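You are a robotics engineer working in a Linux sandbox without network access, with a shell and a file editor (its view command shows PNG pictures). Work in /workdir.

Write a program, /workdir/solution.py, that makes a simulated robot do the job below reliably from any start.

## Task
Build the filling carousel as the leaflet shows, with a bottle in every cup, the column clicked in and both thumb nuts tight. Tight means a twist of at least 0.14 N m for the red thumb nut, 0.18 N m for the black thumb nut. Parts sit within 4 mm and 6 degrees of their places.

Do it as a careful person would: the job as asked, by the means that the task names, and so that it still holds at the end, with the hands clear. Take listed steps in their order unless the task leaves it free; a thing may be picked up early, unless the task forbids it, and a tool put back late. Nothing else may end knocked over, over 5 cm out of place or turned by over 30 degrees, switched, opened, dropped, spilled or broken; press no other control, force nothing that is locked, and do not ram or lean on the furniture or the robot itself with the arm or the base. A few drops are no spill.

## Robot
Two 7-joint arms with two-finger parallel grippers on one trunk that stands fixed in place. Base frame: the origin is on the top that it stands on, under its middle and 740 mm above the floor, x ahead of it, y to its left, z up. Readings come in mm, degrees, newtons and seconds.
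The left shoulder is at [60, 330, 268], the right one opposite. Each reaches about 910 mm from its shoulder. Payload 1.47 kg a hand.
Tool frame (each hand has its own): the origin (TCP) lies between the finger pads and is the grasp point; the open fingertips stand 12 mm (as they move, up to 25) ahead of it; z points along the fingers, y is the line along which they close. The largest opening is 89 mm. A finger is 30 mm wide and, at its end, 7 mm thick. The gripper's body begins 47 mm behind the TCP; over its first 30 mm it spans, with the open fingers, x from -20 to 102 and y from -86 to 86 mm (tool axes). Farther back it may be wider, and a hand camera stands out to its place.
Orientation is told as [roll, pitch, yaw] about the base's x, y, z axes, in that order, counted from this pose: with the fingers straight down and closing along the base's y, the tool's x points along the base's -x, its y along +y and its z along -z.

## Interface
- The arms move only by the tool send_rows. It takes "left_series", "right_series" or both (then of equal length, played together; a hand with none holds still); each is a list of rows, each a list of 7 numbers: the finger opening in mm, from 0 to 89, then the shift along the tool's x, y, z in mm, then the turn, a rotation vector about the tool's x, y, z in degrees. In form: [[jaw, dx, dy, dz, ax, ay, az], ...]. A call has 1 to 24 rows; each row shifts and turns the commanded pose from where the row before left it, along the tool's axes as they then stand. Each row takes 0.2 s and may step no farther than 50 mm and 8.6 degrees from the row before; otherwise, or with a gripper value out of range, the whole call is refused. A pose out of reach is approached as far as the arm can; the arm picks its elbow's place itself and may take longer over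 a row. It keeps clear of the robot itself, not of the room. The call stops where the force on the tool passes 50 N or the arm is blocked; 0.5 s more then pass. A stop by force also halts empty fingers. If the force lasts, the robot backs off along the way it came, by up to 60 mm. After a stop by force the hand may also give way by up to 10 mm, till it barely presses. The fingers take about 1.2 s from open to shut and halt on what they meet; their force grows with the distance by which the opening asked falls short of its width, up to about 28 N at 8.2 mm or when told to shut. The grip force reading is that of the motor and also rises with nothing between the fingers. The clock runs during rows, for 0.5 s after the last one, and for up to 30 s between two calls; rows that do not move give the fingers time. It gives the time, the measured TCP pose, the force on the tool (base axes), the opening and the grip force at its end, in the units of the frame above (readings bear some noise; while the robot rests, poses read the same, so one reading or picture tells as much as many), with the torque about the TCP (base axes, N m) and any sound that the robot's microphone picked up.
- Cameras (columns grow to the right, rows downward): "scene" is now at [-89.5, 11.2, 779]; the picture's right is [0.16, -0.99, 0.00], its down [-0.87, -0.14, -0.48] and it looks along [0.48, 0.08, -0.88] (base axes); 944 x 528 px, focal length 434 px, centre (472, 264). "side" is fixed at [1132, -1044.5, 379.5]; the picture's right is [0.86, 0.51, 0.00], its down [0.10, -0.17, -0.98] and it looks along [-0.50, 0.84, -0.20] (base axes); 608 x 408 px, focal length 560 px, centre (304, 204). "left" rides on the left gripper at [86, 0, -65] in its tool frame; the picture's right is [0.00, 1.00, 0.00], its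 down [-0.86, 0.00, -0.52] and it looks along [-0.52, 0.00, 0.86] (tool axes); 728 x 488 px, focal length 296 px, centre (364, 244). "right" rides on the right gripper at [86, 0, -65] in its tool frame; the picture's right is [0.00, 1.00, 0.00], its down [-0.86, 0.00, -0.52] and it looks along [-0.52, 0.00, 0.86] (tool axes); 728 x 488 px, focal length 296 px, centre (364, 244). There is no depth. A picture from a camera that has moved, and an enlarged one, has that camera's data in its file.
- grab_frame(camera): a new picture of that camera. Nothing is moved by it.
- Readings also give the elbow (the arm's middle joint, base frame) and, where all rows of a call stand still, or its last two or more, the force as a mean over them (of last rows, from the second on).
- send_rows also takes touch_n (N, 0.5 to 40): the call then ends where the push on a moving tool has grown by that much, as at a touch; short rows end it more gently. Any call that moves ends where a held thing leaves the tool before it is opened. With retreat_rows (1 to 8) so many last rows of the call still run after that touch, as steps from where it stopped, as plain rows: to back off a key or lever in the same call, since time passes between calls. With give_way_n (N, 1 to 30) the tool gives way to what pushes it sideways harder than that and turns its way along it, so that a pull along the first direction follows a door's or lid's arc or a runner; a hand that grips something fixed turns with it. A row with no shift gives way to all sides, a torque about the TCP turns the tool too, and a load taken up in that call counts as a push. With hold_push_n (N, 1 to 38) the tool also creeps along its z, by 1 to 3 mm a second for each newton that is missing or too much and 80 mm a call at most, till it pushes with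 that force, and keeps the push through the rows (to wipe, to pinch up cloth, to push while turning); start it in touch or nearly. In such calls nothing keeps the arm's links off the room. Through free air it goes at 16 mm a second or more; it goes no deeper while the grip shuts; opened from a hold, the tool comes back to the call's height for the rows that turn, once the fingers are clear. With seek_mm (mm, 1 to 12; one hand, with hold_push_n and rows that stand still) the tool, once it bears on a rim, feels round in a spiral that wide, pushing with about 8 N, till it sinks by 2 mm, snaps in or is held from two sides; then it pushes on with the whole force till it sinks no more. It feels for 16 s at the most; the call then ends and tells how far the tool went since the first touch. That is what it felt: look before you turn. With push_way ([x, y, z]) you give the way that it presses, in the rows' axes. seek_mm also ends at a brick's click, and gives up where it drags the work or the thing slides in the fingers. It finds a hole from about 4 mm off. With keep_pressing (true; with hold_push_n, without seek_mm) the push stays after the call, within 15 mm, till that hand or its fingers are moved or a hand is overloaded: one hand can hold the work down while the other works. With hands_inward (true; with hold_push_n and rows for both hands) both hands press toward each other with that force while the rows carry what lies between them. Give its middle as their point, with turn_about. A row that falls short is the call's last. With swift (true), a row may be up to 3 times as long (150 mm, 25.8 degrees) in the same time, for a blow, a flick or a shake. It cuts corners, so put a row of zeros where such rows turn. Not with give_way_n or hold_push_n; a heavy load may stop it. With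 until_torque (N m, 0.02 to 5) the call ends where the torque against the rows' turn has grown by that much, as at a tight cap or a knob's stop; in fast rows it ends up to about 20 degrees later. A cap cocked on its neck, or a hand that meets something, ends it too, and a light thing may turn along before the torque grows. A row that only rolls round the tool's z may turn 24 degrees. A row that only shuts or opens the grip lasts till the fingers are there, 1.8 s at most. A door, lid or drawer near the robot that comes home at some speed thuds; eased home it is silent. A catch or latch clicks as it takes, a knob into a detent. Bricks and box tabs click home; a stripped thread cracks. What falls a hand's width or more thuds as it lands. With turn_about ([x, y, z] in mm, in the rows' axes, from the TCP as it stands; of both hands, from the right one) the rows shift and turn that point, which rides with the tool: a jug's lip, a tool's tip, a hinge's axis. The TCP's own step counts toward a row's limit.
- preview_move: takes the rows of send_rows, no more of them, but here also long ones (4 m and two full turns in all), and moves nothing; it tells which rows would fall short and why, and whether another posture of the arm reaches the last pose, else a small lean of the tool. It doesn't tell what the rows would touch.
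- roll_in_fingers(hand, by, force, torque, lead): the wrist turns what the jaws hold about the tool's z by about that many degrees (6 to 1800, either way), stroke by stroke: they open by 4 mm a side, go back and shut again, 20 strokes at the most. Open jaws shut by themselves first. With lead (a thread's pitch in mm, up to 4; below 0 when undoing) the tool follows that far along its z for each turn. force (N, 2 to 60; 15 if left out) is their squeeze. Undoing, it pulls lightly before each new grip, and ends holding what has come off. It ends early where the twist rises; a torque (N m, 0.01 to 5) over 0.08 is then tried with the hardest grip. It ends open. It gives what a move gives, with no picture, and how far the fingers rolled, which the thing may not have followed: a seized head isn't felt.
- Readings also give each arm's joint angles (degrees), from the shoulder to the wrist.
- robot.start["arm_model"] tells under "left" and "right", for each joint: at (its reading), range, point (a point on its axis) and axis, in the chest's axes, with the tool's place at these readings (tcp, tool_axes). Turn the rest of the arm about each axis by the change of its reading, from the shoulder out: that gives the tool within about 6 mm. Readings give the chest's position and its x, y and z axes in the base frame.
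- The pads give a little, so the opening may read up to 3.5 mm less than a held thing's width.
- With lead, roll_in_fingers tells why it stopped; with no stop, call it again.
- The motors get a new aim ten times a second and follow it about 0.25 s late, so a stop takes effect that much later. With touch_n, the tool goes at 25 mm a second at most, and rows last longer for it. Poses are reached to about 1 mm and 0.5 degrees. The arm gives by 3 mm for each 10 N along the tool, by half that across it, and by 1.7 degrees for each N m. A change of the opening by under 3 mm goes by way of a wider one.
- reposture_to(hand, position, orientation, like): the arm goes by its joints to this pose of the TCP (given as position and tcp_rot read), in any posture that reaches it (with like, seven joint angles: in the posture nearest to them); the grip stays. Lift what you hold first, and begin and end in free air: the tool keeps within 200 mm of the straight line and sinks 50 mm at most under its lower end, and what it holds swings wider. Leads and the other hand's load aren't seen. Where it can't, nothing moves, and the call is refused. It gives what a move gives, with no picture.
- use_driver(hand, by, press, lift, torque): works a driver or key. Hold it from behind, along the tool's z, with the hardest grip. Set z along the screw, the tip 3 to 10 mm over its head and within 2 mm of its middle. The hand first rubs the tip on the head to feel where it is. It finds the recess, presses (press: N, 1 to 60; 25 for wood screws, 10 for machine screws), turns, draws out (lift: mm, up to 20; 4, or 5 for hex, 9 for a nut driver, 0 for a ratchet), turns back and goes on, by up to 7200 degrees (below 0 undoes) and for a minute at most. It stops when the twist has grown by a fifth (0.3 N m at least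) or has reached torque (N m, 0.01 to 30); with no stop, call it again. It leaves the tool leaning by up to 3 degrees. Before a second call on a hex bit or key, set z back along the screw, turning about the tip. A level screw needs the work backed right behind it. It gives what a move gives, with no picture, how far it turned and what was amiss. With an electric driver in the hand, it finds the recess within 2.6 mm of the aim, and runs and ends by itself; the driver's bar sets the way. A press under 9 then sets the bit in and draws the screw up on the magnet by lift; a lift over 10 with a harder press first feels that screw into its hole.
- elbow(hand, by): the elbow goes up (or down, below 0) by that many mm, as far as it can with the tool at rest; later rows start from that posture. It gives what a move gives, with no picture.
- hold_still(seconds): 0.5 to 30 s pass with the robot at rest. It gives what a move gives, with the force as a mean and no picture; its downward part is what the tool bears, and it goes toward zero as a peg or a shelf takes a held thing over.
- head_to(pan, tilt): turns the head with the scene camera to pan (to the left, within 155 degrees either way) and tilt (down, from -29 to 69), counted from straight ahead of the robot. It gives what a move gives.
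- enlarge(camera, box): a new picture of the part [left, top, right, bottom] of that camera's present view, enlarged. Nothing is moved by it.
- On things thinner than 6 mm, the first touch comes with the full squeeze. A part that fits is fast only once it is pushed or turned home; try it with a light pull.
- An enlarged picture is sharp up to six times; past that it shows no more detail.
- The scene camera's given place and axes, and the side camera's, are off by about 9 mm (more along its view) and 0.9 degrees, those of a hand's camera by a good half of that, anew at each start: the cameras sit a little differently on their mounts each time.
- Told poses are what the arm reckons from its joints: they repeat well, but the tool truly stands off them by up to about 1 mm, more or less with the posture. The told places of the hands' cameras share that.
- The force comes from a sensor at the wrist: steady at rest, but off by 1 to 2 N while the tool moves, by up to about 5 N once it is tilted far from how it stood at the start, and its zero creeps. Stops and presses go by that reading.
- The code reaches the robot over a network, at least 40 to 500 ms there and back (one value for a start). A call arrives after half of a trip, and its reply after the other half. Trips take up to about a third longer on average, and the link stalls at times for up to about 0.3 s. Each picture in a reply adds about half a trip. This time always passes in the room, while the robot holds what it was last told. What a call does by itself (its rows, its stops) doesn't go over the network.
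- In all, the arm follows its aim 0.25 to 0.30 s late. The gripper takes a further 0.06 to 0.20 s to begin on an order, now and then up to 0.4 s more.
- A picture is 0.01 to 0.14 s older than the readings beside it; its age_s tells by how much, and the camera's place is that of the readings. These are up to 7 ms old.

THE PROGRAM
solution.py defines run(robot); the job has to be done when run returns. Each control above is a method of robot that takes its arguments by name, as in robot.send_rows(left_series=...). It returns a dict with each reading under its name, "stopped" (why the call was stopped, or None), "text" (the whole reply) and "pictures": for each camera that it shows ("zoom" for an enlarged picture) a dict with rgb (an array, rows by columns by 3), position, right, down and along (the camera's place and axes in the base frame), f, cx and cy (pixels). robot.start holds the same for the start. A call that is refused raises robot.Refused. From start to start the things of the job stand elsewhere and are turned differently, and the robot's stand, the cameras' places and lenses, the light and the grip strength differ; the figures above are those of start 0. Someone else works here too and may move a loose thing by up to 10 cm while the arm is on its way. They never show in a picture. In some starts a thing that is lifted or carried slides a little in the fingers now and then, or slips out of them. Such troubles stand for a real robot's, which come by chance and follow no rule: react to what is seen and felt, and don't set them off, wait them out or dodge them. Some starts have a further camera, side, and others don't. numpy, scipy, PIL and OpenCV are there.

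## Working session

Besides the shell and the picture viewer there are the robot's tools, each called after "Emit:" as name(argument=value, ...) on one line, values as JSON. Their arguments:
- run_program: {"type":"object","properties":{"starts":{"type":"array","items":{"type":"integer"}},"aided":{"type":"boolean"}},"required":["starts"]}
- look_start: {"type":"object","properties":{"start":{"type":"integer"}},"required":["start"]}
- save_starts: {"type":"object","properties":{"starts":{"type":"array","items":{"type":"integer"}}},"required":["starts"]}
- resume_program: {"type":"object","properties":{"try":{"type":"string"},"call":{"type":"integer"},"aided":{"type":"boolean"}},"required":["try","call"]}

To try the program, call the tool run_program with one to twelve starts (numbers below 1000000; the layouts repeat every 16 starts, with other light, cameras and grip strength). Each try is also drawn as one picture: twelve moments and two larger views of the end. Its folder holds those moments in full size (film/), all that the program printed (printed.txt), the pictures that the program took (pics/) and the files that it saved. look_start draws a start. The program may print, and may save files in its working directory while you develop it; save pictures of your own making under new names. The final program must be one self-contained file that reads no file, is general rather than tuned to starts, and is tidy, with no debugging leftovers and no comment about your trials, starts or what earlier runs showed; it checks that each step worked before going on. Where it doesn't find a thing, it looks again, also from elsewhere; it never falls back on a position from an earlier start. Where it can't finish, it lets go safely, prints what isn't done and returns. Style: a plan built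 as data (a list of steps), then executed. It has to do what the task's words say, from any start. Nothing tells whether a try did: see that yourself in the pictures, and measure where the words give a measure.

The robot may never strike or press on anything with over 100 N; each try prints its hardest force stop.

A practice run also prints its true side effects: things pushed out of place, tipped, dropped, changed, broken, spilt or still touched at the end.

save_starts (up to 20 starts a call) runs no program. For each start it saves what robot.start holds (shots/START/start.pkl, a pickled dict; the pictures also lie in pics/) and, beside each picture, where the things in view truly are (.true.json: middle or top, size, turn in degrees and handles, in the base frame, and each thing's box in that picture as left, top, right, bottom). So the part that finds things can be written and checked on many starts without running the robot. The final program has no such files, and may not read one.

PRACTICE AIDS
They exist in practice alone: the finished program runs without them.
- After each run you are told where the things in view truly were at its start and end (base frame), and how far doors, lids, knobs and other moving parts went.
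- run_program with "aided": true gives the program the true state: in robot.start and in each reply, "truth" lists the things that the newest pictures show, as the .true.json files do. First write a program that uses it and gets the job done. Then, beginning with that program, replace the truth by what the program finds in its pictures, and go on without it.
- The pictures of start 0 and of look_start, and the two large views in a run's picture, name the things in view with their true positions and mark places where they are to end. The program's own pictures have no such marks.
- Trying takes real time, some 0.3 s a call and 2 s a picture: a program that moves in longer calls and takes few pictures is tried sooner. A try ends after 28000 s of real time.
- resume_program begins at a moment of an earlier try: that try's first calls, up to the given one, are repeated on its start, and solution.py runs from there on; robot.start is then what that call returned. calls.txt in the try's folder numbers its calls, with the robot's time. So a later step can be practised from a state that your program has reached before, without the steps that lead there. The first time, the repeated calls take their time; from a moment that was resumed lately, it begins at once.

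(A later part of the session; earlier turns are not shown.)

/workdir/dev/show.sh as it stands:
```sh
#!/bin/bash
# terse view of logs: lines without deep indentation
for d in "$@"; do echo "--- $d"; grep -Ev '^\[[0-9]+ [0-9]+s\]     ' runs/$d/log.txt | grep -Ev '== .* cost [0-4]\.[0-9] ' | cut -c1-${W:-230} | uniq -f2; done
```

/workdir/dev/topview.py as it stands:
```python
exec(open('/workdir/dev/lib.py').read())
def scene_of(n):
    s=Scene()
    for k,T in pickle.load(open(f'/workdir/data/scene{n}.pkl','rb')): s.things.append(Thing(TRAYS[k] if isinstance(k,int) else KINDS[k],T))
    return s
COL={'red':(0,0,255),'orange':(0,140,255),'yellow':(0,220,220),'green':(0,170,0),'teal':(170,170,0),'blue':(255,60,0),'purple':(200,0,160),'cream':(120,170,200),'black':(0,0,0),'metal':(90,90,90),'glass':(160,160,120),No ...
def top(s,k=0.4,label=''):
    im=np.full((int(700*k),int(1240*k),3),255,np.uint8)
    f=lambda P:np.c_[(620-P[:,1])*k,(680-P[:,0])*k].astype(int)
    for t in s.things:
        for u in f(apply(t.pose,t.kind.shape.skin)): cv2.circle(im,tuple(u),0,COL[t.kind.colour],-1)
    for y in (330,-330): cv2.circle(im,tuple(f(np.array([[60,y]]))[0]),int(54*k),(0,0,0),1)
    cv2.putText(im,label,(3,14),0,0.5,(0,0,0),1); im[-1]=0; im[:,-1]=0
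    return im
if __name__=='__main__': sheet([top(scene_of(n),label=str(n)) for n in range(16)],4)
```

```bash
cd /workdir; cat src/f_hand.py; cat dev/g6.py; cat dev/mock.py
```

```text
# ---------------------------------------------------------------- moving a hand

WIDE = 89.0
TRAVEL_ROOM = 12.0
LINK_ROOM = 6.0
CAMERA = pose((86, 0, -65), np.array([[0, 1, 0], [-0.8566, 0, -0.516], [-0.516, 0, 0.8566]]).T)


def upright(x, y, z, yaw):
    return tool_pose((x, y, z), (0, 0, yaw))


def by_a_post(T):
    return post_room(T, 40)[0] < 20


class Hand:
    def __init__(self, robot, side, scene):
        self.robot, self.side, self.scene = robot, side, scene
        self.sign = 1 if side == "left" else -1
        self.joints = Joints(robot.start, side)
        self.home = upright(400, 470 * self.sign, 300, 90 * self.sign)
        self.other = None
        self.camera = Camera(side)
        self.load = self.hold = self.grip = self.base = None
        self.tried, self.barred, self.heard = [], [], ""
        self.read(robot.start)
        self.aim, self.jaw = self.at, WIDE

    def read(self, reply):
        self.at = tool_pose(reply[self.side + "_position"], reply[self.side + "_tcp_rot"])
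        self.q = np.array(reply[self.side + "_joint angles"], float)
        self.width = float(reply[self.side + "_width"])
        self.force = np.array(reply[self.side + "_force"], float)
        self.moment = np.array(reply[self.side + "_moment"], float)
        self.heard += str(reply.get("heard") or "")
        return reply

    def ask(self, control, **arguments):
        try:
            return getattr(self.robot, control)(**arguments)
        except self.robot.Refused as refusal:
            raise Trouble(f"{control} was refused ({refusal})")

    def call(self, control, **arguments):
        """Runs a control that takes this hand by name and may leave it anywhere."""
        reply = self.read(self.ask(control, hand=self.side, **arguments))
        self.aim = self.at
        return reply

    def series(self, poses):
        """The rows that take the hand from its aim through these poses."""
        rows = [[self.jaw, *difference(A, B).round(4).tolist()] for A, B in zip([self.aim, *poses], poses)]
        return {self.side + "_series": rows}

    def send(self, poses, **options):
        return self.read(self.ask("send_rows", **self.series(poses), **options))

    def check_reach(self, *goals):
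        if "fall short" in self.ask("preview_move", **self.series(goals))["text"]:
            raise Trouble(f"the {self.side} arm would fall short")

    def may_take(self, T, opening):
        """Whether the robot lets its gripper, with this opening, come as near to its posts as this pose is."""
        if not by_a_post(T):
            return True
        if self.jaw != opening:
            self.open(opening)
        return "no clear posture" not in self.ask("preview_move", **self.series([T]))["text"]

    def move(self, *goals, step=45.0, swing=8.4, **options):
        """Goes along straight lines through the goals; gives the last reply."""
        poses, last = [], self.aim
        for goal in goals:
            poses += [last] * bool(poses) + chain(last, [goal], step, swing)
            last = goal
        for first in range(0, len(poses), 24):
            part = poses[first:first + 24]
            reply = self.send(part, **options)
            off = difference(part[-1], self.at)
            strayed = np.linalg.norm(off[:3]) > 2.5 or np.linalg.norm(off[3:]) > 1.5
            self.aim = self.at if strayed or reply["stopped"] else nudge(part[-1], 0.25 * off)
            self.feel_load()
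            if reply["stopped"]:
                break
        return reply

    def feel_load(self):
        """Makes sure that the fingers still hold what they took."""
        if self.load and self.width < self.grip.width - self.grip.give - 4:
            thing, self.load = self.load, None
            thing.pose = self.at @ self.hold
            raise Lost(f"the {thing.kind.name} slipped out of the fingers", thing)

    def go(self, *goals, **how):
        """A move that has to arrive."""
        reply = self.move(*goals, **how)
        if not reply["stopped"] and 2.5 < gap(self.at, goals[-1]) < 15:
            reply = self.move(goals[-1], **how)
        if reply["stopped"] or gap(self.at, goals[-1]) > 4:
            raise Trouble(f"the {self.side} hand did not get there ({reply['stopped'] or 'out of reach'})")

    def open(self, opening):
        self.jaw = float(np.clip(opening, 0, WIDE))
        return self.send([self.aim])

    def clear_view(self):
        if not self.load and self.jaw < WIDE:
            self.open(WIDE)

    def look(self, box=None):
        """A picture from this hand, or of the part of its view that the box holds."""
        if self.load:
            self.load.pose = self.at @ self.hold
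        reply = self.ask("enlarge", camera=self.side, box=box) if box else self.ask("grab_frame", camera=self.side)
        links = link_balls(*self.joints.forward(self.q)[1:])[:3]
        blockers = np.vstack([placed(self.at, finger_balls(self.width)), *links, self.other.body(), HEAD_POST])
        return View(reply["pictures"]["zoom" if box else self.side], self.camera, blockers)

    def box_round(self, at, radius):
        """The part of the picture that holds a ball, or None where that is nearly all of it."""
        whole = self.robot.start["pictures"][self.side]
        size = np.array(whole["rgb"].shape[1::-1])
        x, y, z = apply(inverse(nudge(self.at @ CAMERA, self.camera.mount)), at)
        if z < 1.2 * radius:
            return None
        half = size / size[1] * max(whole["f"] * radius * (x * x + y * y + z * z) / z ** 3, size[1] / 8)
        if half[1] > 0.42 * size[1]:
            return None
        middle = np.clip(np.array([x, y]) / z * whole["f"] + (whole["cx"], whole["cy"]), half, size - half)
        return [int(round(v)) for v in (*(middle - half), *(middle + half))]

    # ---- room

    def body(self):
        T, points, axes = self.joints.forward(self.q)
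        return np.vstack([*link_balls(points, axes), placed(T, hand_balls(round(self.width))[::4])])

    def tool_balls(self, opening=None, load=None, hold=None):
        """The hand, with what it holds or is to hold, in the tool's frame."""
        load, hold = (self.load, self.hold) if load is None else (load, hold)
        rows = hand_balls(round(max(self.width, self.jaw) if opening is None else opening))
        if load is None:
            return rows
        skin = apply(hold, load.kind.shape.skin)
        return np.vstack([rows, np.c_[skin, np.zeros(len(skin))]])

    def link_room(self, postures, tool):
        """The room of the links among the things, and of the arm to itself and to the other arm."""
        fixed = np.vstack([self.other.body(), HEAD_POST])
        coarse = np.vstack([tool[tool[:, 3] > 10], tool[tool[:, 3] <= 10][::8]])
        room, moving = 40.0, []
        for q in postures:
            T, points, axes = self.joints.forward(q)
            post, upper, fore, wrist = link_balls(points, axes)
            hand = placed(T, coarse)
            moving += [upper, fore, wrist]
            room = min(room, apart(np.vstack([upper, fore, wrist, hand]), fixed) - 20, apart(hand, post) - 16,
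                       apart(np.vstack([fore, wrist]), post) - 34, apart(np.vstack([wrist, hand]), upper) - 30)
        return min(room, float(self.scene.room(np.vstack(moving)).min()) - 6)

    def tool_room(self, poses, tool, skip=()):
        """The least room of the hand at each of these poses."""
        rows = np.vstack([placed(T, tool) for T in poses])
        return self.scene.room(rows, (self.load, *skip)).reshape(len(poses), -1).min(1)

    def passes(self, poses, postures, tool, skip=()):
        """Whether a way is free; near its ends it may be as tight as the ends themselves."""
        rooms = self.tool_room(poses, tool, skip)
        places = np.array([T[:3, 3] for T in poses])
        need = np.full(len(poses), TRAVEL_ROOM)
        for end in (0, -1):
            need = np.minimum(need, rooms[end] - 1.5 + 0.1 * np.linalg.norm(places - places[end], axis=1))
        ends = self.link_room(postures[:1], tool)
        return (rooms >= need).all() and self.link_room(postures[::2] + postures[-1:], tool) >= min(LINK_ROOM, ends - 2)

    # ---- ways

    def line(self, q, goals, tool, skip=()):
        """The posture at the end of straight lines through the goals, or None where they are not free."""
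        start = self.joints.forward(q)[0]
        poses = chain(start, goals, 18, 8)
        postures = self.joints.trace(q, poses)
        if postures and self.passes([start, *poses], [q, *postures], tool, skip):
            return postures[-1]
        return None

    def arches(self, start, goal):
        """Ways over the things between two poses, lowest first, turning either way round."""
        whole = rotation_vector(goal[:3, :3] @ start[:3, :3].T)
        spins = [0] if abs(whole[2]) < 30 else [0, -360 * np.sign(whole[2])]
        opening = np.array([400, 250 * self.sign, 0])
        lowest = max(start[2, 3], goal[2, 3])
        for detour in (False, True):
            for height in lowest + np.array([0, 30, 60, 100, 150]):
                A, B = raised(start, height - start[2, 3]), raised(goal, height - goal[2, 3])
                for spin in spins:
                    middles = [pose(between(A, B, s)[:3, 3], (turn(Z, spin * s) @ between(A, B, s))[:3, :3]) for s in (1 / 3, 2 / 3)]
                    if detour:
                        middles = [pose((T[:3, 3] + opening + height * Z) / 2, T[:3, :3]) for T in middles]
                    way = [start, *([] if detour else [A]), *(middles if spin or detour else []), B, goal]
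                    yield [T for before, T in zip(way, way[1:]) if np.abs(T - before).max() > 0.01] or [goal]

    def arch(self, q, goal, tool, then=(), skip=()):
        """The first free way of straight lines from q to the goal after which the arm can go on through then."""
        start = self.joints.forward(q)[0]
        for way in self.arches(start, goal):
            end = self.line(q, way, tool, skip)
            if end is not None and self.can_go_on(end, then, tool):
                return way
        return None

    def can_go_on(self, q, then, tool):
        postures = self.joints.trace(q, chain(self.joints.forward(q)[0], then, 40, 8)) if then else [q]
        return bool(postures) and self.link_room([q, *postures[1::2], postures[-1]], tool) >= LINK_ROOM

    def postures(self, goal, tool, then=()):
        """The postures at the goal from which the arm can go on through then, best first."""
        def cost(q):
            return (-min(self.link_room([q], tool), 25) - 0.5 * min(self.joints.slack(q), 30)
                    + 0.04 * np.abs(q - self.q).sum() + 0.04 * abs(q[2]))
        return (q for q in sorted(self.joints.postures(goal), key=cost) if self.can_go_on(q, then, tool))

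    def stops(self, q):
        """Runs of postures that lead from q out into the open: upward, outward, or to an upright upper arm."""
        T = self.joints.forward(q)[0]
        goals = [*(raised(T, max(height - T[2, 3], 30)) for height in (230, 330)), pose((400, 300 * self.sign, 320), T[:3, :3])]
        lifts = [v for v in (self.joints.solve(goal, q) for goal in goals) if v is not None and self.joints.slack(v) > 3]
        hub = q * (1, 0, 1, 0, 0, 0, 1) + (0, 0, 0, 100, 0, 80, 0)
        return [[], [hub], *[[v] for v in lifts], *[[v, hub] for v in lifts]]

    def swing_way(self, q, tool):
        """Postures through which the joints can turn from where they are to q."""
        @lru_cache(maxsize=None)
        def free(a, b):
            postures = list(np.linspace(a, b, int(np.abs(np.subtract(a, b)).max() / 4) + 2))
            return self.passes([self.joints.forward(q)[0] for q in postures], postures, tool)

        ways = [[self.q, *a, *b[::-1], q] for a, b in itertools.product(self.stops(self.q), self.stops(q))]
        ways.sort(key=lambda way: np.abs(np.diff(way, axis=0)).sum() + 30 * len(way))
        return next((way[1:] for way in ways if all(free(tuple(a), tuple(b)) for a, b in zip(way, way[1:]))), None)

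    def travel(self, goal, then=(), posture=None):
        """Takes the hand to the goal through free air, in a posture from which it can go on through then."""
        tool = self.tool_balls()
        near = gap(self.at, goal) < 150 and np.linalg.norm(difference(self.at, goal)[3:]) < 100
        way = self.arch(self.q, goal, tool, then) if self.load or (near and posture is None) else None
        if way:
            return self.go(*way, step=35 if self.load else 48)
        for q in itertools.chain([] if posture is None else [posture], self.postures(goal, tool, then)):
            way = self.swing_way(q, tool)
            if way:
                return self.swing(way, goal)
        way = self.arch(self.q, goal, tool, then)
        if not way:
            raise Trouble(f"the {self.side} hand has no free way")
        self.go(*way)

    def swing(self, way, goal):
        """Turns the joints through these postures, in pieces short enough to stay on the checked way."""
        pieces = [q for a, b in zip([self.q, *way], way)
                  for q in np.linspace(a, b, int(np.abs((b - a) * (1, 1, 1, 1, 0.7, 0.7, 0.4)).max() / 50) + 2)[1:]]
        for q in pieces:
            T = goal if q is pieces[-1] else self.joints.forward(q)[0]
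            reply = self.call("reposture_to", position=T[:3, 3].tolist(), orientation=tool_rot(T).tolist(), like=q.tolist())
            self.feel_load()
            if reply["stopped"] or gap(self.at, T) > 5:
                raise Trouble(f"the {self.side} arm did not get there ({reply['stopped'] or 'out of reach'})")
            self.aim = T

    def parked(self):
        return gap(self.at, self.home) < 20

    def park(self):
        if not self.parked():
            self.travel(self.home)
# candidates near a post: g6.py layout KIND [x,y,yaw]
import sys; _a=sys.argv; sys.argv=['x']; __name__='x'
exec(open('/workdir/dev/g1.py').read())
from mock import _S
sc,r,H=setup(int(_a[1])); kind=globals()[_a[2]]; t=min(sc.all(kind),key=lambda t:t.middle[0])
if len(_a)>3: p=[float(x) for x in _a[3].split(',')]; t.pose=shift(*p[:2],0)@turn(Z,p[2])
for st in make_plan():
    if st.kind is kind: break
    u=max(sc.loose(st.kind),key=lambda t:t.middle[0]); u.pose=sc.one(st.onto).pose@st.seat; u.built=True
P=np.array([(60,y,z,R) for y in(-330,330) for z,R in((59.7,65.6),(125.4,61.5))])
def clear(T,jaw):
    C=np.vstack([np.c_[_S[:,0],k*(_S[:,1]+_S[:,4]/20*(jaw-34)/2),_S[:,2],_S[:,3]] for k in(1,-1)]); return apart(placed(T,C),P)
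starts=np.array([t.pose@T for T in kind.turns(7.5)]); out=[]
for d in directions(kind,7.5):
    tool=turn(Z,d[1])@turn(Y,d[2])@pose(axes=DOWN)
    if not np.isfinite(slant_cost(starts,tool).min()): continue
    g=family(kind,*d)
    if not len(g.tools): continue
    c=crowding(sc,t,starts,g)
    for i in range(len(starts)):
        ks=np.flatnonzero(np.isfinite(c[i]))
        if len(ks):
            cl=[clear(starts[i]@g.tools[k],g.grip.width+7) for k in ks]; k=ks[np.argmax(cl)]; out.append((max(cl),c[i,k]+g.costs[k],g.grip,starts[i]@g.tools[k]))
out.sort(key=lambda o:-o[0]); seen=[]
for cl,c,grip,T in out:
    if any(np.abs(T-U).max()<0.2 for U in seen) or cl<-8: continue
    seen.append(T); res=[]
    for h in H:
        ps=fetch_poses(t,T); tool=hand_balls(round(grip.width+7))
        if h.tool_room(chain(ps[0],ps[1:],8,8),tool,[t]).min()<=0.5: res.append('path'); continue
        qs=h.joints.postures(T); best=max([h.link_room([q],tool) for q in qs],default=-99)
        res.append(f"{len(qs)}/{best:.0f}/{len(list(postures_for(h,t,grip,ps)))}")
    print(round(cl),round(c,1),grip.width,'tcp',T[:3,3].round(),'back',-T[:3,2],'cam',T[:3,0],res)
    if len(seen)>40: break
# kinematic stand-in for the robot, for dry runs of the motion code
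import pickle,numpy as np
class Mock:
    class Refused(Exception): pass
    def __init__(s,G,n):
        s.G=G; s.start=pickle.load(open(f'/workdir/shots/{n}/start.pkl','rb')); s.d=dict(s.start); s.K={h:G['Joints'](s.start,h) for h in('left','right')}; s.calls=0; s.log=[]
    def setq(s,h,q):
        T=s.K[h].forward(q)[0]; s.d[h+'_joint angles']=list(q); s.d[h+'_position']=list(T[:3,3]); s.d[h+'_tcp_rot']=list(s.G['tool_rot'](T)); s.calls+=1; return dict(s.d,stopped=None)
    def send_rows(s,left_series=None,right_series=None,**k):
        h='left' if left_series else 'right'; q=np.array(s.d[h+'_joint angles']); T=s.K[h].forward(q)[0]
        for r in left_series or right_series:
            assert np.linalg.norm(r[1:4])<=50 and (np.linalg.norm(r[4:])<=8.6),r
            T=s.G['nudge'](T,np.array(r[1:])); q=s.K[h].solve(T,q); s.d[h+'_width']=r[0]
        s.log.append(('rows',h,len(left_series or right_series),np.round(q).tolist())); return s.setq(h,q)
    def reposture_to(s,hand,position,orientation,like):
        s.log.append(('rep',hand,np.round(position).tolist(),np.round(like).tolist())); return s.setq(hand,s.K[hand].solve(s.G['tool_pose'](position,orientation),like))
    def preview_move(s,**k): return dict(text='')
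    def grab_frame(s,camera): return dict(s.d,stopped=None)
    def enlarge(s,camera,box): return dict(s.d,pictures=dict(zoom=s.d["pictures"][camera]))
    def head_to(s,**k): return dict(s.d,stopped=None)
_S=np.array([[-2.3,20.6,27.5,23.2,24],[-1.5,54.5,-37.3,24.3,2.8],[0.3,-1.7,-97.3,73.9,-26.9],[83,-9.1,-51.2,14.5,27.8],[0.9,67.8,-53.2,20,9.9]])
def _preview(s,left_series=None,right_series=None):
    G=s.G; h='left' if left_series else 'right'; T=s.K[h].forward(np.array(s.d[h+'_joint angles']))[0]; jaw=s.d[h+'_width']; s.previews=getattr(s,'previews',0)+1
    bad=False
    for r in left_series or right_series:
        T=G['nudge'](T,np.array(r[1:])); last=G['post_room'](T,jaw)[0]<1; bad|=last
    return dict(text='fall short'*int(bad)+' no clear posture'*int(last))
Mock.preview_move=_preview
```

```bash
cd /workdir; ls runs | tail -12; ls runs/030_start25; ls runs/030_start25/film
```

```text
024_start16
025_start0
026_start16
026_start31
027_start17
027_start47
028_start17
029_start47
030_start18
030_start21
030_start23
030_start25
calls.txt
film
film.png
log.txt
pics
printed.txt
solution.py
views
00_0s.png
01_33s.png
02_73s.png
03_136s.png
04_197s.png
05_287s.png
06_479s.png
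07_719s.png
08_1015s.png
09_1195s.png
10_1401s.png
11_1637s.png
```

View /workdir/runs/030_start25/film.png

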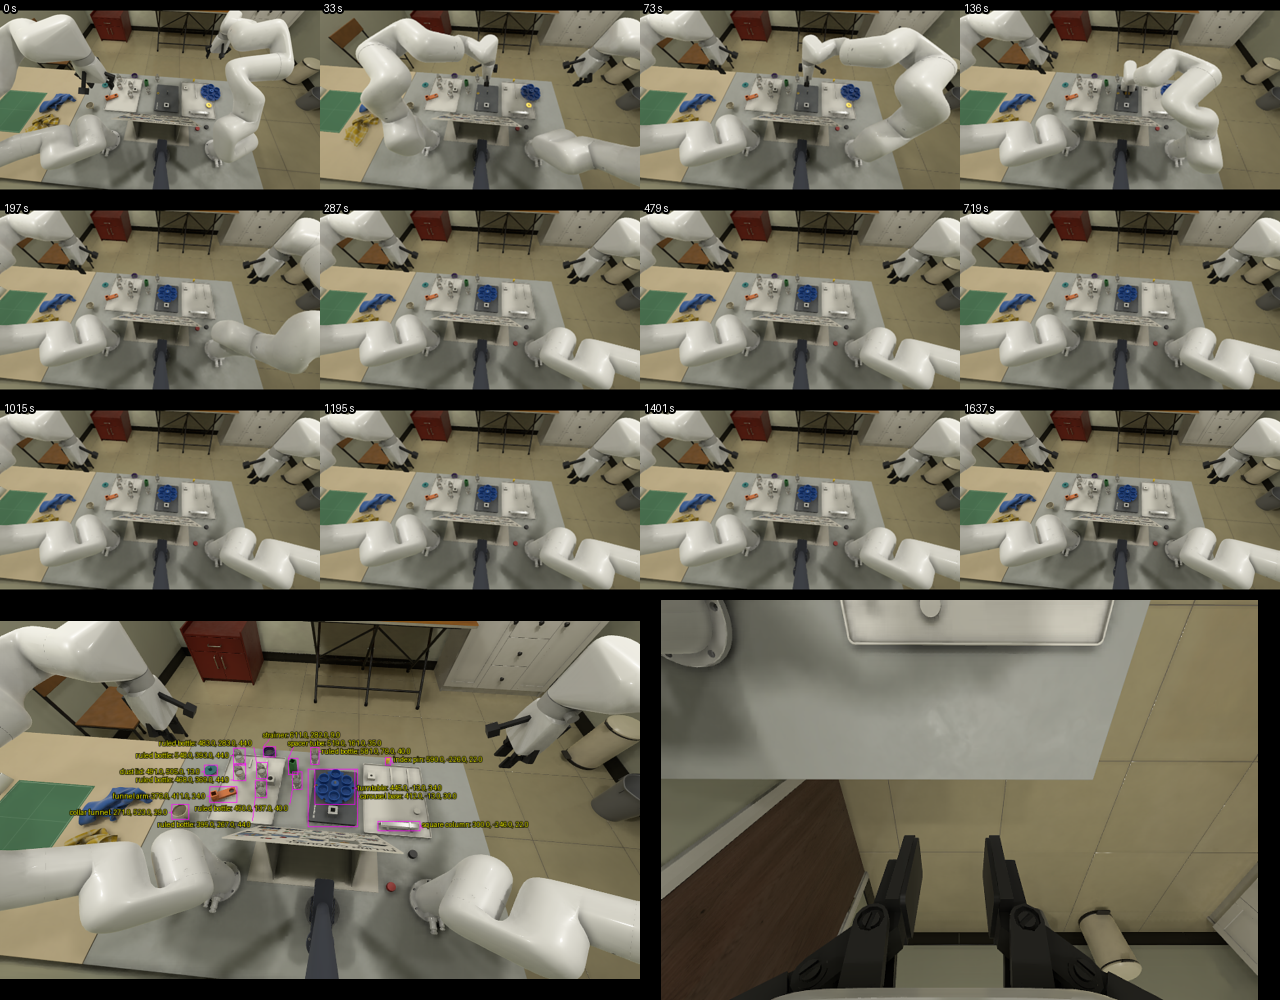

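```bash
cd /workdir; W=170 dev/show.sh 030_start25 | grep -v SHORT | head -70; tail -30 runs/030_start25/printed.txt | cut -c1-600
```

```text
--- 030_start25
[56 86s] survey 27cpu [] [array([ 1. , -1.5, -8.6, -0.2, -0.4, -0.3]), array([  3.7,  -3.4, -16.1,  -0.3,   0.1,   0.1])]
[97 170s]  SLID turntable [ 0.   0.6  2.8 -0.  -0.2 -1. ] w 29.5  g [-0. -0.  1.] 0.82 0.78
[105 181s] == red thumb nut [ 187. -228.    8.] t0 right None 0cpu
[107 185s] == red thumb nut [ 187. -228.    8.] t0 left None 0cpu
[107 185s] == red thumb nut [ 187. -228.    8.] t0 right cost 7.3 w27.3 slant 22 tip [-10.9   5.1   8.5] 10cpu
[116 205s] red thumb nut: the red thumb nut is not where it was
[139 235s] stock 1cpu gone [] new [('red thumb nut', [89.0, -208.0, 8.0], 0)] missing []
[139 235s] == red thumb nut [  89. -208.    8.] t0 right None 0cpu
[141 242s] == red thumb nut [  89. -208.    8.] t0 left None 0cpu
[146 252s] == red thumb nut [  89. -208.    8.] t0 right None 13cpu
[153 266s] == red thumb nut [  89. -208.    8.] t0 left None 17cpu
[157 266s] == red thumb nut [  89. -208.    8.] t0 right None 13cpu
[163 266s] == red thumb nut [  89. -208.    8.] t0 left None 16cpu
[167 266s] == red thumb nut [  89. -208.    8.] t0 right None 11cpu
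[173 266s] == red thumb nut [  89. -208.    8.] t0 left None 19cpu
[177 266s] == red thumb nut [  89. -208.    8.] t0 right None 15cpu
[183 266s] == red thumb nut [  89. -208.    8.] t0 left None 20cpu
[187 266s] == red thumb nut [  89. -208.    8.] t0 right None 10cpu
[193 266s] == red thumb nut [  89. -208.    8.] t0 left None 14cpu
[197 266s] == red thumb nut [  89. -208.    8.] t0 right None 10cpu
[203 266s] == red thumb nut [  89. -208.    8.] t0 left None 14cpu
[203 266s] == red thumb nut [  89. -208.    8.] t0 right None 0cpu
[203 266s] == red thumb nut [  89. -208.    8.] t0 left None 0cpu
[203 266s] red thumb nut: neither hand can take the red thumb nut
[220 459s] stock 1cpu gone [] new [('red thumb nut', [89.0, -209.0, 8.0], 0)] missing []
[220 459s] == red thumb nut [  89. -209.    8.] t0 right None 0cpu
[222 466s] == red thumb nut [  89. -209.    8.] t0 left None 0cpu
[227 478s] == red thumb nut [  89. -209.    8.] t0 right None 16cpu
[233 478s] == red thumb nut [  89. -209.    8.] t0 left None 20cpu
[237 478s] == red thumb nut [  89. -209.    8.] t0 right None 15cpu
[243 478s] == red thumb nut [  89. -209.    8.] t0 left None 20cpu
[247 478s] == red thumb nut [  89. -209.    8.] t0 right None 15cpu
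[253 478s] == red thumb nut [  89. -209.    8.] t0 left None 20cpu
[257 478s] == red thumb nut [  89. -209.    8.] t0 right None 15cpu
[263 478s] == red thumb nut [  89. -209.    8.] t0 left None 20cpu
[267 478s] == red thumb nut [  89. -209.    8.] t0 right None 11cpu
[273 478s] == red thumb nut [  89. -209.    8.] t0 left None 14cpu
[277 478s] == red thumb nut [  89. -209.    8.] t0 right None 10cpu
[283 478s] == red thumb nut [  89. -209.    8.] t0 left None 14cpu
[283 478s] == red thumb nut [  89. -209.    8.] t0 right None 0cpu
[283 478s] == red thumb nut [  89. -209.    8.] t0 left None 0cpu
[283 478s] red thumb nut: neither hand can take the red thumb nut
[300 701s] stock 1cpu gone [] new [('red thumb nut', [90.0, -209.0, 8.0], 0)] missing []
[300 701s] == red thumb nut [  90. -209.    8.] t0 right None 0cpu
[302 708s] == red thumb nut [  90. -209.    8.] t0 left None 0cpu
[307 719s] == red thumb nut [  90. -209.    8.] t0 right None 16cpu
[307 719s] == red thumb nut [  90. -209.    8.] t0 left None 18cpu
[311 719s] == red thumb nut [  90. -209.    8.] t0 right None 16cpu
[311 719s] == red thumb nut [  90. -209.    8.] t0 left None 18cpu
[315 719s] == red thumb nut [  90. -209.    8.] t0 right None 15cpu
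[315 719s] == red thumb nut [  90. -209.    8.] t0 left None 18cpu
[319 719s] == red thumb nut [  90. -209.    8.] t0 right None 16cpu
[319 719s] == red thumb nut [  90. -209.    8.] t0 left None 18cpu
[323 719s] == red thumb nut [  90. -209.    8.] t0 right None 10cpu
[323 719s] == red thumb nut [  90. -209.    8.] t0 left None 12cpu
[327 719s] == red thumb nut [  90. -209.    8.] t0 right None 11cpu
[327 719s] == red thumb nut [  90. -209.    8.] t0 left None 12cpu
[327 719s] == red thumb nut [  90. -209.    8.] t0 right None 0cpu
[327 719s] == red thumb nut [  90. -209.    8.] t0 left None 0cpu
[327 719s] red thumb nut: neither hand can take the red thumb nut
[344 918s] stock 1cpu gone [] new [('red thumb nut', [89.0, -209.0, 8.0], 0)] missing []
[344 918s] == red thumb nut [  89. -209.    8.] t0 right None 0cpu
[346 925s] == red thumb nut [  89. -209.    8.] t0 left None 0cpu
[351 936s] == red thumb nut [  89. -209.    8.] t0 right None 15cpu
[357 936s] == red thumb nut [  89. -209.    8.] t0 left None 21cpu
[361 936s] == red thumb nut [  89. -209.    8.] t0 right None 16cpu
[367 936s] == red thumb nut [  89. -209.    8.] t0 left None 21cpu
[371 936s] == red thumb nut [  89. -209.    8.] t0 right None 16cpu
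[377 936s] == red thumb nut [  89. -209.    8.] t0 left None 20cpu
calls 537 sim 1470 cpu 1255 real 2438 MB 672
```

```bash
cd /workdir; cat dev/g1.py; export OMP_NUM_THREADS=1; time python dev/g6.py 9 RED_NUT 89,-209,0 2>&1 | cut -c1-200
```

```text
exec(open('/workdir/dev/topview.py').read().split("if __name__")[0])
sys.path.insert(0,'/workdir/dev'); from mock import Mock
def setup(n):
    sc=scene_of(n); r=Mock(globals(),n); H=[Hand(r,s,sc) for s in('left','right')]; H[0].other,H[1].other=H[1],H[0]
    for h in H:
        q=min(h.joints.postures(h.home),key=lambda q:abs(q[2])); h.read(r.setq(h.side,q)); h.aim=h.at
    sc.one(BASE).built=True
    return sc,r,H
def desc(h,t,g):
    tip=apply(g.tool,fingertip(g.grip.width)*Z)
    return f"{h.side[0]} c{g.cost:.1f} w{g.grip.width:.0f} l{angle((t.pose@g.tool)[:3,2],-Z):.0f} tip{np.hypot(*tip[:2]):.0f},{tip[2]:.1f}"
if __name__=='__main__':
  for n in map(int,sys.argv[1:]):
    sc,r,H=setup(n); out=[]
    for st in make_plan():
        k=st.kind; t=max(sc.loose(k),key=lambda t:t.middle[0]); t0=time.time(); g=None
        for h in sorted(H,key=lambda h:-h.sign*t.middle[1]):
            g=choose_grasp(h,t,seat_poses(sc,st),st.rise,st.suits)
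            if g: break
        if g:
            h.load,h.hold,h.grip=t,inverse(g.tool),g.grip
            if choose_end(h,seat_poses(sc,st),st.rise) is None: out.append(k.name+' NO END')
            h.load=None
            if g.cost>6 and k is not COLUMN: out.append(k.name+' '+desc(h,t,g))
        else:
            o=f"{k.name} aside {t.middle.round()} "
            for rest,h in itertools.product(sorted(k.rests(),key=lambda r:-r[2,2]),sorted(H,key=lambda h:-h.sign*t.middle[1])):
                g=choose_grasp(h,t,rest_ends(h,t,rest),10,step=7.5); spot=list(free_spots(h,t))
                if g: o+=desc(h,t,g)+f' to {spot} t{angle(rest[:3,2],Z):.0f}'; break
            out.append(o+f" {time.time()-t0:.0f}s")
        t.pose=sc.one(st.onto).pose@st.seat; t.built=True
    print(n,' | '.join(out),flush=True)
36 8.1 27.3 tcp [  86. -197.   30.] back [-0.13  0.48  0.87] cam [-0.22  0.84 -0.5 ] ['15/-20/0', '17/-2/0']
35 7.4 27.3 tcp [  86. -196.   30.] back [-0.1   0.37  0.92] cam [-0.24  0.89 -0.38] ['15/-20/0', '7/-31/0']
34 7.5 27.3 tcp [  84. -198.   30.] back [-0.19  0.46  0.87] cam [-0.33  0.8  -0.5 ] ['15/-16/0', '17/1/0']
32 9.5 27.3 tcp [  84. -197.   29.] back [-0.27  0.65  0.71] cam [ 0.27 -0.65  0.71] ['13/-27/0', '2/-26/0']
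32 7.0 27.3 tcp [  84. -197.   30.] back [-0.15  0.35  0.92] cam [-0.35  0.85 -0.38] ['15/-13/0', '5/-34/0']
32 7.4 27.3 tcp [  83. -198.   30.] back [-0.25  0.43  0.87] cam [-0.43  0.75 -0.5 ] ['15/-20/0', '17/2/0']
31 9.5 27.3 tcp [  86. -198.   30.] back [-0.16  0.59  0.79] cam [-0.21  0.77 -0.61] ['14/-17/0', '15/-4/0']
31 8.8 27.3 tcp [  82. -197.   29.] back [-0.35  0.61  0.71] cam [ 0.35 -0.61  0.71] ['13/-28/0', '2/-28/0']
30 9.8 27.3 tcp [  81. -195.   28.] back [-0.4   0.69  0.61] cam [ 0.3  -0.53  0.79] ['14/-54/0', '6/-53/0']
29 8.2 27.3 tcp [  85. -199.   30.] back [-0.23  0.56  0.79] cam [-0.3   0.73 -0.61] ['15/-24/0', '15/8/0']
29 8.6 27.3 tcp [  81. -198.   29.] back [-0.43  0.56  0.71] cam [ 0.43 -0.56  0.71] ['16/-33/0', '1/-33/0']
29 6.9 27.3 tcp [  82. -197.   30.] back [-0.19  0.33  0.92] cam [-0.46  0.8  -0.38] ['14/-16/0', '4/-34/0']
29 10.7 27.3 tcp [  80. -194.   27.] back [-0.43  0.75  0.5 ] cam [ 0.25 -0.43  0.87] ['14/-86/0', '7/-85/0']
28 12.1 27.3 tcp [  85. -198.   28.] back [-0.3   0.73  0.61] cam [ 0.23 -0.56  0.79] ['12/-39/0', '7/-39/0']
28 9.5 27.3 tcp [  79. -197.   28.] back [-0.48  0.63  0.61] cam [ 0.37 -0.48  0.79] ['15/-58/0', '6/-57/0']
28 8.5 27.3 tcp [  79. -199.   29.] back [-0.5   0.5   0.71] cam [ 0.5  -0.5   0.71] ['17/-27/0', '3/-26/0']
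28 8.2 27.3 tcp [  83. -199.   30.] back [-0.3   0.53  0.79] cam [-0.4   0.69 -0.61] ['15/-30/0', '14/-1/0']
28 7.6 27.3 tcp [  82. -200.   30.] back [-0.37  0.48  0.79] cam [ 0.48 -0.63  0.61] ['17/-14/0', '8/-5/0']
27 10.7 27.3 tcp [  78. -195.   27.] back [-0.53  0.69  0.5 ] cam [ 0.3  -0.4   0.87] ['14/-89/0', '8/-88/0']
27 9.5 27.3 tcp [  78. -198.   28.] back [-0.56  0.56  0.61] cam [ 0.43 -0.43  0.79] ['17/-46/0', '6/-46/0']
27 8.2 27.3 tcp [  82. -200.   30.] back [-0.37  0.48  0.79] cam [-0.48  0.63 -0.61] ['17/-14/0', '14/-5/0']
26 7.4 27.3 tcp [  81. -199.   30.] back [-0.3   0.4   0.87] cam [-0.53  0.69 -0.5 ] ['16/-23/0', '11/-5/0']
26 10.7 27.3 tcp [  77. -197.   27.] back [-0.61  0.61  0.5 ] cam [ 0.35 -0.35  0.87] ['15/-70/0', '6/-70/0']
26 7.7 27.3 tcp [  83. -199.   30.] back [-0.3   0.53  0.79] cam [ 0.4  -0.69  0.61] ['13/-30/0', '7/-1/0']
25 10.7 27.3 tcp [  75. -198.   27.] back [-0.69  0.53  0.5 ] cam [ 0.4  -0.3   0.87] ['15/-59/0', '8/-44/0']
25 6.6 27.3 tcp [  85. -195.   29.] back [-0.07  0.25  0.97] cam [-0.25  0.93 -0.26] ['path', 'path']
24 8.0 27.3 tcp [  85. -199.   30.] back [-0.23  0.56  0.79] cam [ 0.3  -0.73  0.61] ['14/-37/0', '7/8/0']
24 9.5 27.3 tcp [  77. -199.   28.] back [-0.63  0.48  0.61] cam [ 0.48 -0.37  0.79] ['17/-37/0', '6/-26/0']
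24 8.6 27.3 tcp [  86. -198.   30.] back [-0.16  0.59  0.79] cam [ 0.21 -0.77  0.61] ['16/-17/0', '6/-5/0']
23 6.9 27.3 tcp [  81. -198.   30.] back [-0.23  0.3   0.92] cam [-0.56  0.73 -0.38] ['14/-20/0', '2/-31/0']
23 7.3 27.3 tcp [  81. -199.   30.] back [-0.3   0.4   0.87] cam [ 0.53 -0.69  0.5 ] ['17/-23/0', '6/-18/0']
23 7.6 27.3 tcp [  81. -201.   30.] back [-0.43  0.43  0.79] cam [ 0.56 -0.56  0.61] ['17/-1/0', '8/-1/0']
22 6.3 27.3 tcp [  83. -196.   29.] back [-0.1   0.24  0.97] cam [-0.37  0.89 -0.26] ['14/-25/0', '0/-99/0']
21 7.9 27.3 tcp [  81. -201.   31.] back [-0.43  0.43  0.79] cam [-0.56  0.56 -0.61] ['17/-1/0', '14/-1/0']
20 7.3 27.3 tcp [  80. -200.   30.] back [-0.35  0.35  0.87] cam [ 0.61 -0.61  0.5 ] ['17/-19/0', '3/-14/0']
20 6.9 27.3 tcp [  81. -198.   30.] back [-0.23  0.3   0.92] cam [ 0.56 -0.73  0.38] ['17/-20/0', '2/-31/0']
20 7.4 27.3 tcp [  83. -198.   30.] back [-0.25  0.43  0.87] cam [ 0.43 -0.75  0.5 ] ['17/-20/0', '12/2/0']
19 6.3 27.3 tcp [  82. -197.   29.] back [-0.13  0.22  0.97] cam [-0.48  0.84 -0.26] ['14/-19/0', '0/-99/0']
19 8.5 27.3 tcp [  78. -201.   29.] back [-0.56  0.43  0.71] cam [ 0.56 -0.43  0.71] ['17/-15/0', '6/-11/0']
19 10.7 27.3 tcp [  74. -200.   27.] back [-0.75  0.43  0.5 ] cam [ 0.43 -0.25  0.87] ['14/-53/0', '8/-15/0']
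18 7.4 27.3 tcp [  80. -200.   30.] back [-0.35  0.35  0.87] cam [-0.61  0.61 -0.5 ] ['17/-19/0', '5/-7/0']
real	0m27.551s
user	0m24.392s
sys	0m0.981s
```

```bash
cd /workdir; cat dev/topview.py | head -60; cat dev/g5.py; cat dev/lib.py | head -80
```

```text
exec(open('/workdir/dev/lib.py').read())
def scene_of(n):
    s=Scene()
    for k,T in pickle.load(open(f'/workdir/data/scene{n}.pkl','rb')): s.things.append(Thing(TRAYS[k] if isinstance(k,int) else KINDS[k],T))
    return s
COL={'red':(0,0,255),'orange':(0,140,255),'yellow':(0,220,220),'green':(0,170,0),'teal':(170,170,0),'blue':(255,60,0),'purple':(200,0,160),'cream':(120,170,200),'black':(0,0,0),'metal':(90,90,90),'glass':(160,160,120),None:(200,200,200)}
def top(s,k=0.4,label=''):
    im=np.full((int(700*k),int(1240*k),3),255,np.uint8)
    f=lambda P:np.c_[(620-P[:,1])*k,(680-P[:,0])*k].astype(int)
    for t in s.things:
        for u in f(apply(t.pose,t.kind.shape.skin)): cv2.circle(im,tuple(u),0,COL[t.kind.colour],-1)
    for y in (330,-330): cv2.circle(im,tuple(f(np.array([[60,y]]))[0]),int(54*k),(0,0,0),1)
    cv2.putText(im,label,(3,14),0,0.5,(0,0,0),1); im[-1]=0; im[:,-1]=0
    return im
if __name__=='__main__': sheet([top(scene_of(n),label=str(n)) for n in range(16)],4)
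# move_aside planning for a part at given places: g5.py layout kind x,y[,yaw] ...
import sys; _a=sys.argv; sys.argv=['x']; __name__='x'
exec(open('/workdir/dev/g1.py').read())
for p in _a[3:]:
    p=[float(x) for x in p.split(',')]; sc,r,H=setup(int(_a[1])); t=sc.one(globals()[_a[2]]); t.pose=shift(*p[:2],0)@turn(Z,p[2] if len(p)>2 else 0); t0=time.time(); g=None
    for rest,h in itertools.product(t.kind.landings(),sorted(H,key=lambda h:-h.sign*t.middle[1])):
        g=choose_grasp(h,t,rest_ends(h,t,rest),10,step=7.5)
        if g: break
    print(p,g and (desc(h,t,g),(-(t.pose@g.tool)[:3,2]).round(2)), round(time.time()-t0),'s previews',getattr(r,'previews',0),flush=True)
    if g:
        P=fetch_poses(t,t.pose@g.tool); h.open(g.grip.width+7); h.travel(P[0],P[1:],g.posture); h.go(*P[1:3]); h.open(g.grip.width); h.load,h.hold,h.grip=t,inverse(g.tool),g.grip; h.go(P[3]); n=len(r.log)
        end=choose_end(h,rest_ends(h,t,rest),10); a,*th=set_poses(end@inverse(h.hold),10); h.travel(a,th); print('   ',[x[0] for x in r.log[n:]],end[:3,3])
import glob,pickle,sys,time,json,os
for f in sorted(glob.glob('/workdir/src/*.py')): exec(compile(open(f).read(),f,'exec'))
np.set_printoptions(precision=2,suppress=True,linewidth=170)
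def overlay(v,items,k=1.0,crop=None,flip=None,r=0.7):
    """items: (shape,T[,label]); crop: (centre3d,half mm)"""
    im=v.rgb[...,::-1].copy()
    if crop is not None:
        m=v.project(np.array(crop[0],float)); h=crop[1]*v.scale(np.array(crop[0],float)); size=(crop[2],)*2; k=crop[2]/2/h; A=np.array([[k,0,crop[2]/2-k*m[0]],[0,k,crop[2]/2-k*m[1]]])
    else: A=np.array([[k,0,(k-1)/2],[0,k,(k-1)/2]]); size=tuple((v.size*k).astype(int))
    flip=v.camera.name!='scene' if flip is None else flip
    if flip: A=-A; A[:,2]+=np.array(size)-1
    im=cv2.warpAffine(im,A,size,flags=cv2.INTER_CUBIC)
    for it in items:
        _,u,_,_=seen_edges(v,it[0],it[1]); u=u@A[:,:2].T+A[:,2]
        for q in u: cv2.circle(im,tuple(np.round(q*16).astype(int)),int(16*r),(0,0,255),-1,cv2.LINE_AA,4)
        if len(it)>2 and len(u): cv2.putText(im,it[2],(int(u[:,0].min()),int(u[:,1].min())-2),0,0.4,(0,255,255),1)
    return im
def sheet(ims,cols,out='/workdir/v/a.png'):
    h=max(i.shape[0] for i in ims); w=max(i.shape[1] for i in ims)
    ims=[np.pad(i,((0,h-i.shape[0]),(0,w-i.shape[1]),(0,0))) for i in ims]
    while len(ims)%cols: ims.append(ims[0]*0)
    cv2.imwrite(out,np.vstack([np.hstack(ims[i:i+cols]) for i in range(0,len(ims),cols)]))
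def truth(n):
    T=[]
    for f in sorted(glob.glob(f'/workdir/shots/{n%16}/pics/*.true.json')):
        for t in json.load(open(f))['things']:
            if not any(t['name']==s['name'] and t['centre']==s['centre'] for s in T): T.append(t)
    return T
def load(n,mounts=True):
    d=pickle.load(open(f'/workdir/data/s{n}.pkl','rb')); cams={k:Camera(k) for k in('left','right','scene')}
    if mounts:
        m=pickle.load(open('/workdir/data/mounts.pkl','rb'))[n]
        for k in('left','right'): cams[k].mount=m[k][0]
        d['base']=m['right'][1]
    vs=[]
    for side,tag,p,b in d.pop('pics'):
        v=View(p,cams[side],b); v.tag=tag; v.side=side; vs.append(v)
    spots = grid((280, -250), (620, 250), 5)
    for k in('left','right'): cams[k].white=np.median(np.vstack([lookup(v.smooth, v.project(spots[v.shows(spots)])) for v in vs if v.side==k and v.tag=='base']),axis=0)
    return vs,d
def rect(v,z,c,half,k=6,T=np.eye(4),grid=10):
    xs=np.arange(-half[0]*k,half[0]*k)/k+c[0]; ys=-np.arange(-half[1]*k,half[1]*k)/k+c[1]
    G=np.stack([*np.meshgrid(xs,ys),np.full((len(ys),len(xs)),z)],-1)
    im=cv2.remap(v.rgb[...,::-1].copy(),v.project(apply(T,G)).astype(np.float32),None,cv2.INTER_CUBIC)
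    if grid:
      for g in range(int(np.ceil(xs[0]/grid))*grid,int(xs[-1])+1,grid):
        x=int(round((g-xs[0])*k)); im[::6,x:x+1]=(0,0,255); cv2.putText(im,str(g),(x+1,10),0,0.35,(0,255,255),1)
      for g in range(int(np.ceil(ys[-1]/grid))*grid,int(ys[0])+1,grid):
        y=int(round((ys[0]-g)*k)); im[y:y+1,::6]=(0,0,255); cv2.putText(im,str(g),(0,y-1),0,0.35,(0,255,255),1)
    return im
def pfit(views,make,par,T,free,dof=(1,1,0,0,0,1),ranges=(3,1.5,0.8,0.6)):
    from scipy.spatial import cKDTree
    par=dict(par); dof=np.flatnonzero(dof)
    for rng in ranges:
      for it in range(2):
        S=make(par); Sd={n:make({**par,n:par[n]+0.3}) for n in free}; rows=[];res=[];ws=[]
        for v in views:
            eye=apply(inverse(T),v.eye); P,u,n,_=seen_edges(v,S,T)
            if len(P)<8: continue
            px=float(v.scale(apply(T,S.middle))); off,cl=v.edges_across(u,n,max(1.5,rng*px)); sc=cl*np.exp(-(off/max(1.5,rng*px))**2); k=sc.argmax(1); i=np.arange(len(k)); off=off[i,k]; ok=cl[i,k]>0.3; J=[]
            Pa,Ta=S.edges(eye); Tn=Ta[cKDTree(Pa).query(P)[1]]
            for d in dof: J.append(((v.project(apply(nudge(T,np.eye(6)[d]*0.01),P))-u)*n).sum(1)/0.01)
            for nm in free:
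                P2,T2=Sd[nm].edges(eye); _,i=cKDTree(np.c_[P2,T2*3]).query(np.c_[P,Tn*3]); d=P2[i]-P; d-=T2[i]*(d*T2[i]).sum(1)[:,None]
                d[np.linalg.norm(d,axis=1)>0.55]=0
                J.append(((v.project(apply(T,P+d))-u)*n).sum(1)/0.3)
            rows.append(np.array(J).T[ok]/px); res.append(off[ok]/px)
        J=np.vstack(rows); r=np.concatenate(res); x=np.zeros(J.shape[1])
        for k in range(6):
            w=1/(1+((r-J@x)/(rng*0.35))**2)**2; x=np.linalg.solve(J.T@(J*w[:,None])+0.05*np.eye(len(x)),J.T@(w*r))
        st=np.zeros(6); st[dof]=x[:len(dof)]; T=nudge(T,st)
        for i,nm in enumerate(free): par[nm]+=x[len(dof)+i]
    print({k:round(float(par[k]),1) for k in free},'T',np.round(T[:3,3],1),round(heading(T),2),'med',round(float(np.median(abs(r))),2))
    return par,T
KINDS={k.name:k for k in (*PARTS,BASE,LEAFLET,UNSEEN)}
def view(run,n):
    """logged view n of a run -> view, scene, record"""
    d=pickle.load(open(f'/workdir/runs/{run}/views/{n}.pkl','rb')); cam=Camera(d['side']); cam.mount=d['mount']; cam.white=d['white']; A=d['told']
    v=View(dict(rgb=cv2.imread(f'/workdir/runs/{run}/views/{n}.png')[...,::-1].copy(),f=d['f'],cx=d['centre'][0]+.5,cy=d['centre'][1]+.5,right=A[:3,0],down=A[:3,1],along=A[:3,2],position=A[:3,3]),cam,d['blockers'])
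    sc=Scene(); sc.things=[Thing(TRAYS[k] if isinstance(k,int) else KINDS[k],T,b) for k,T,b in d['things']]
```

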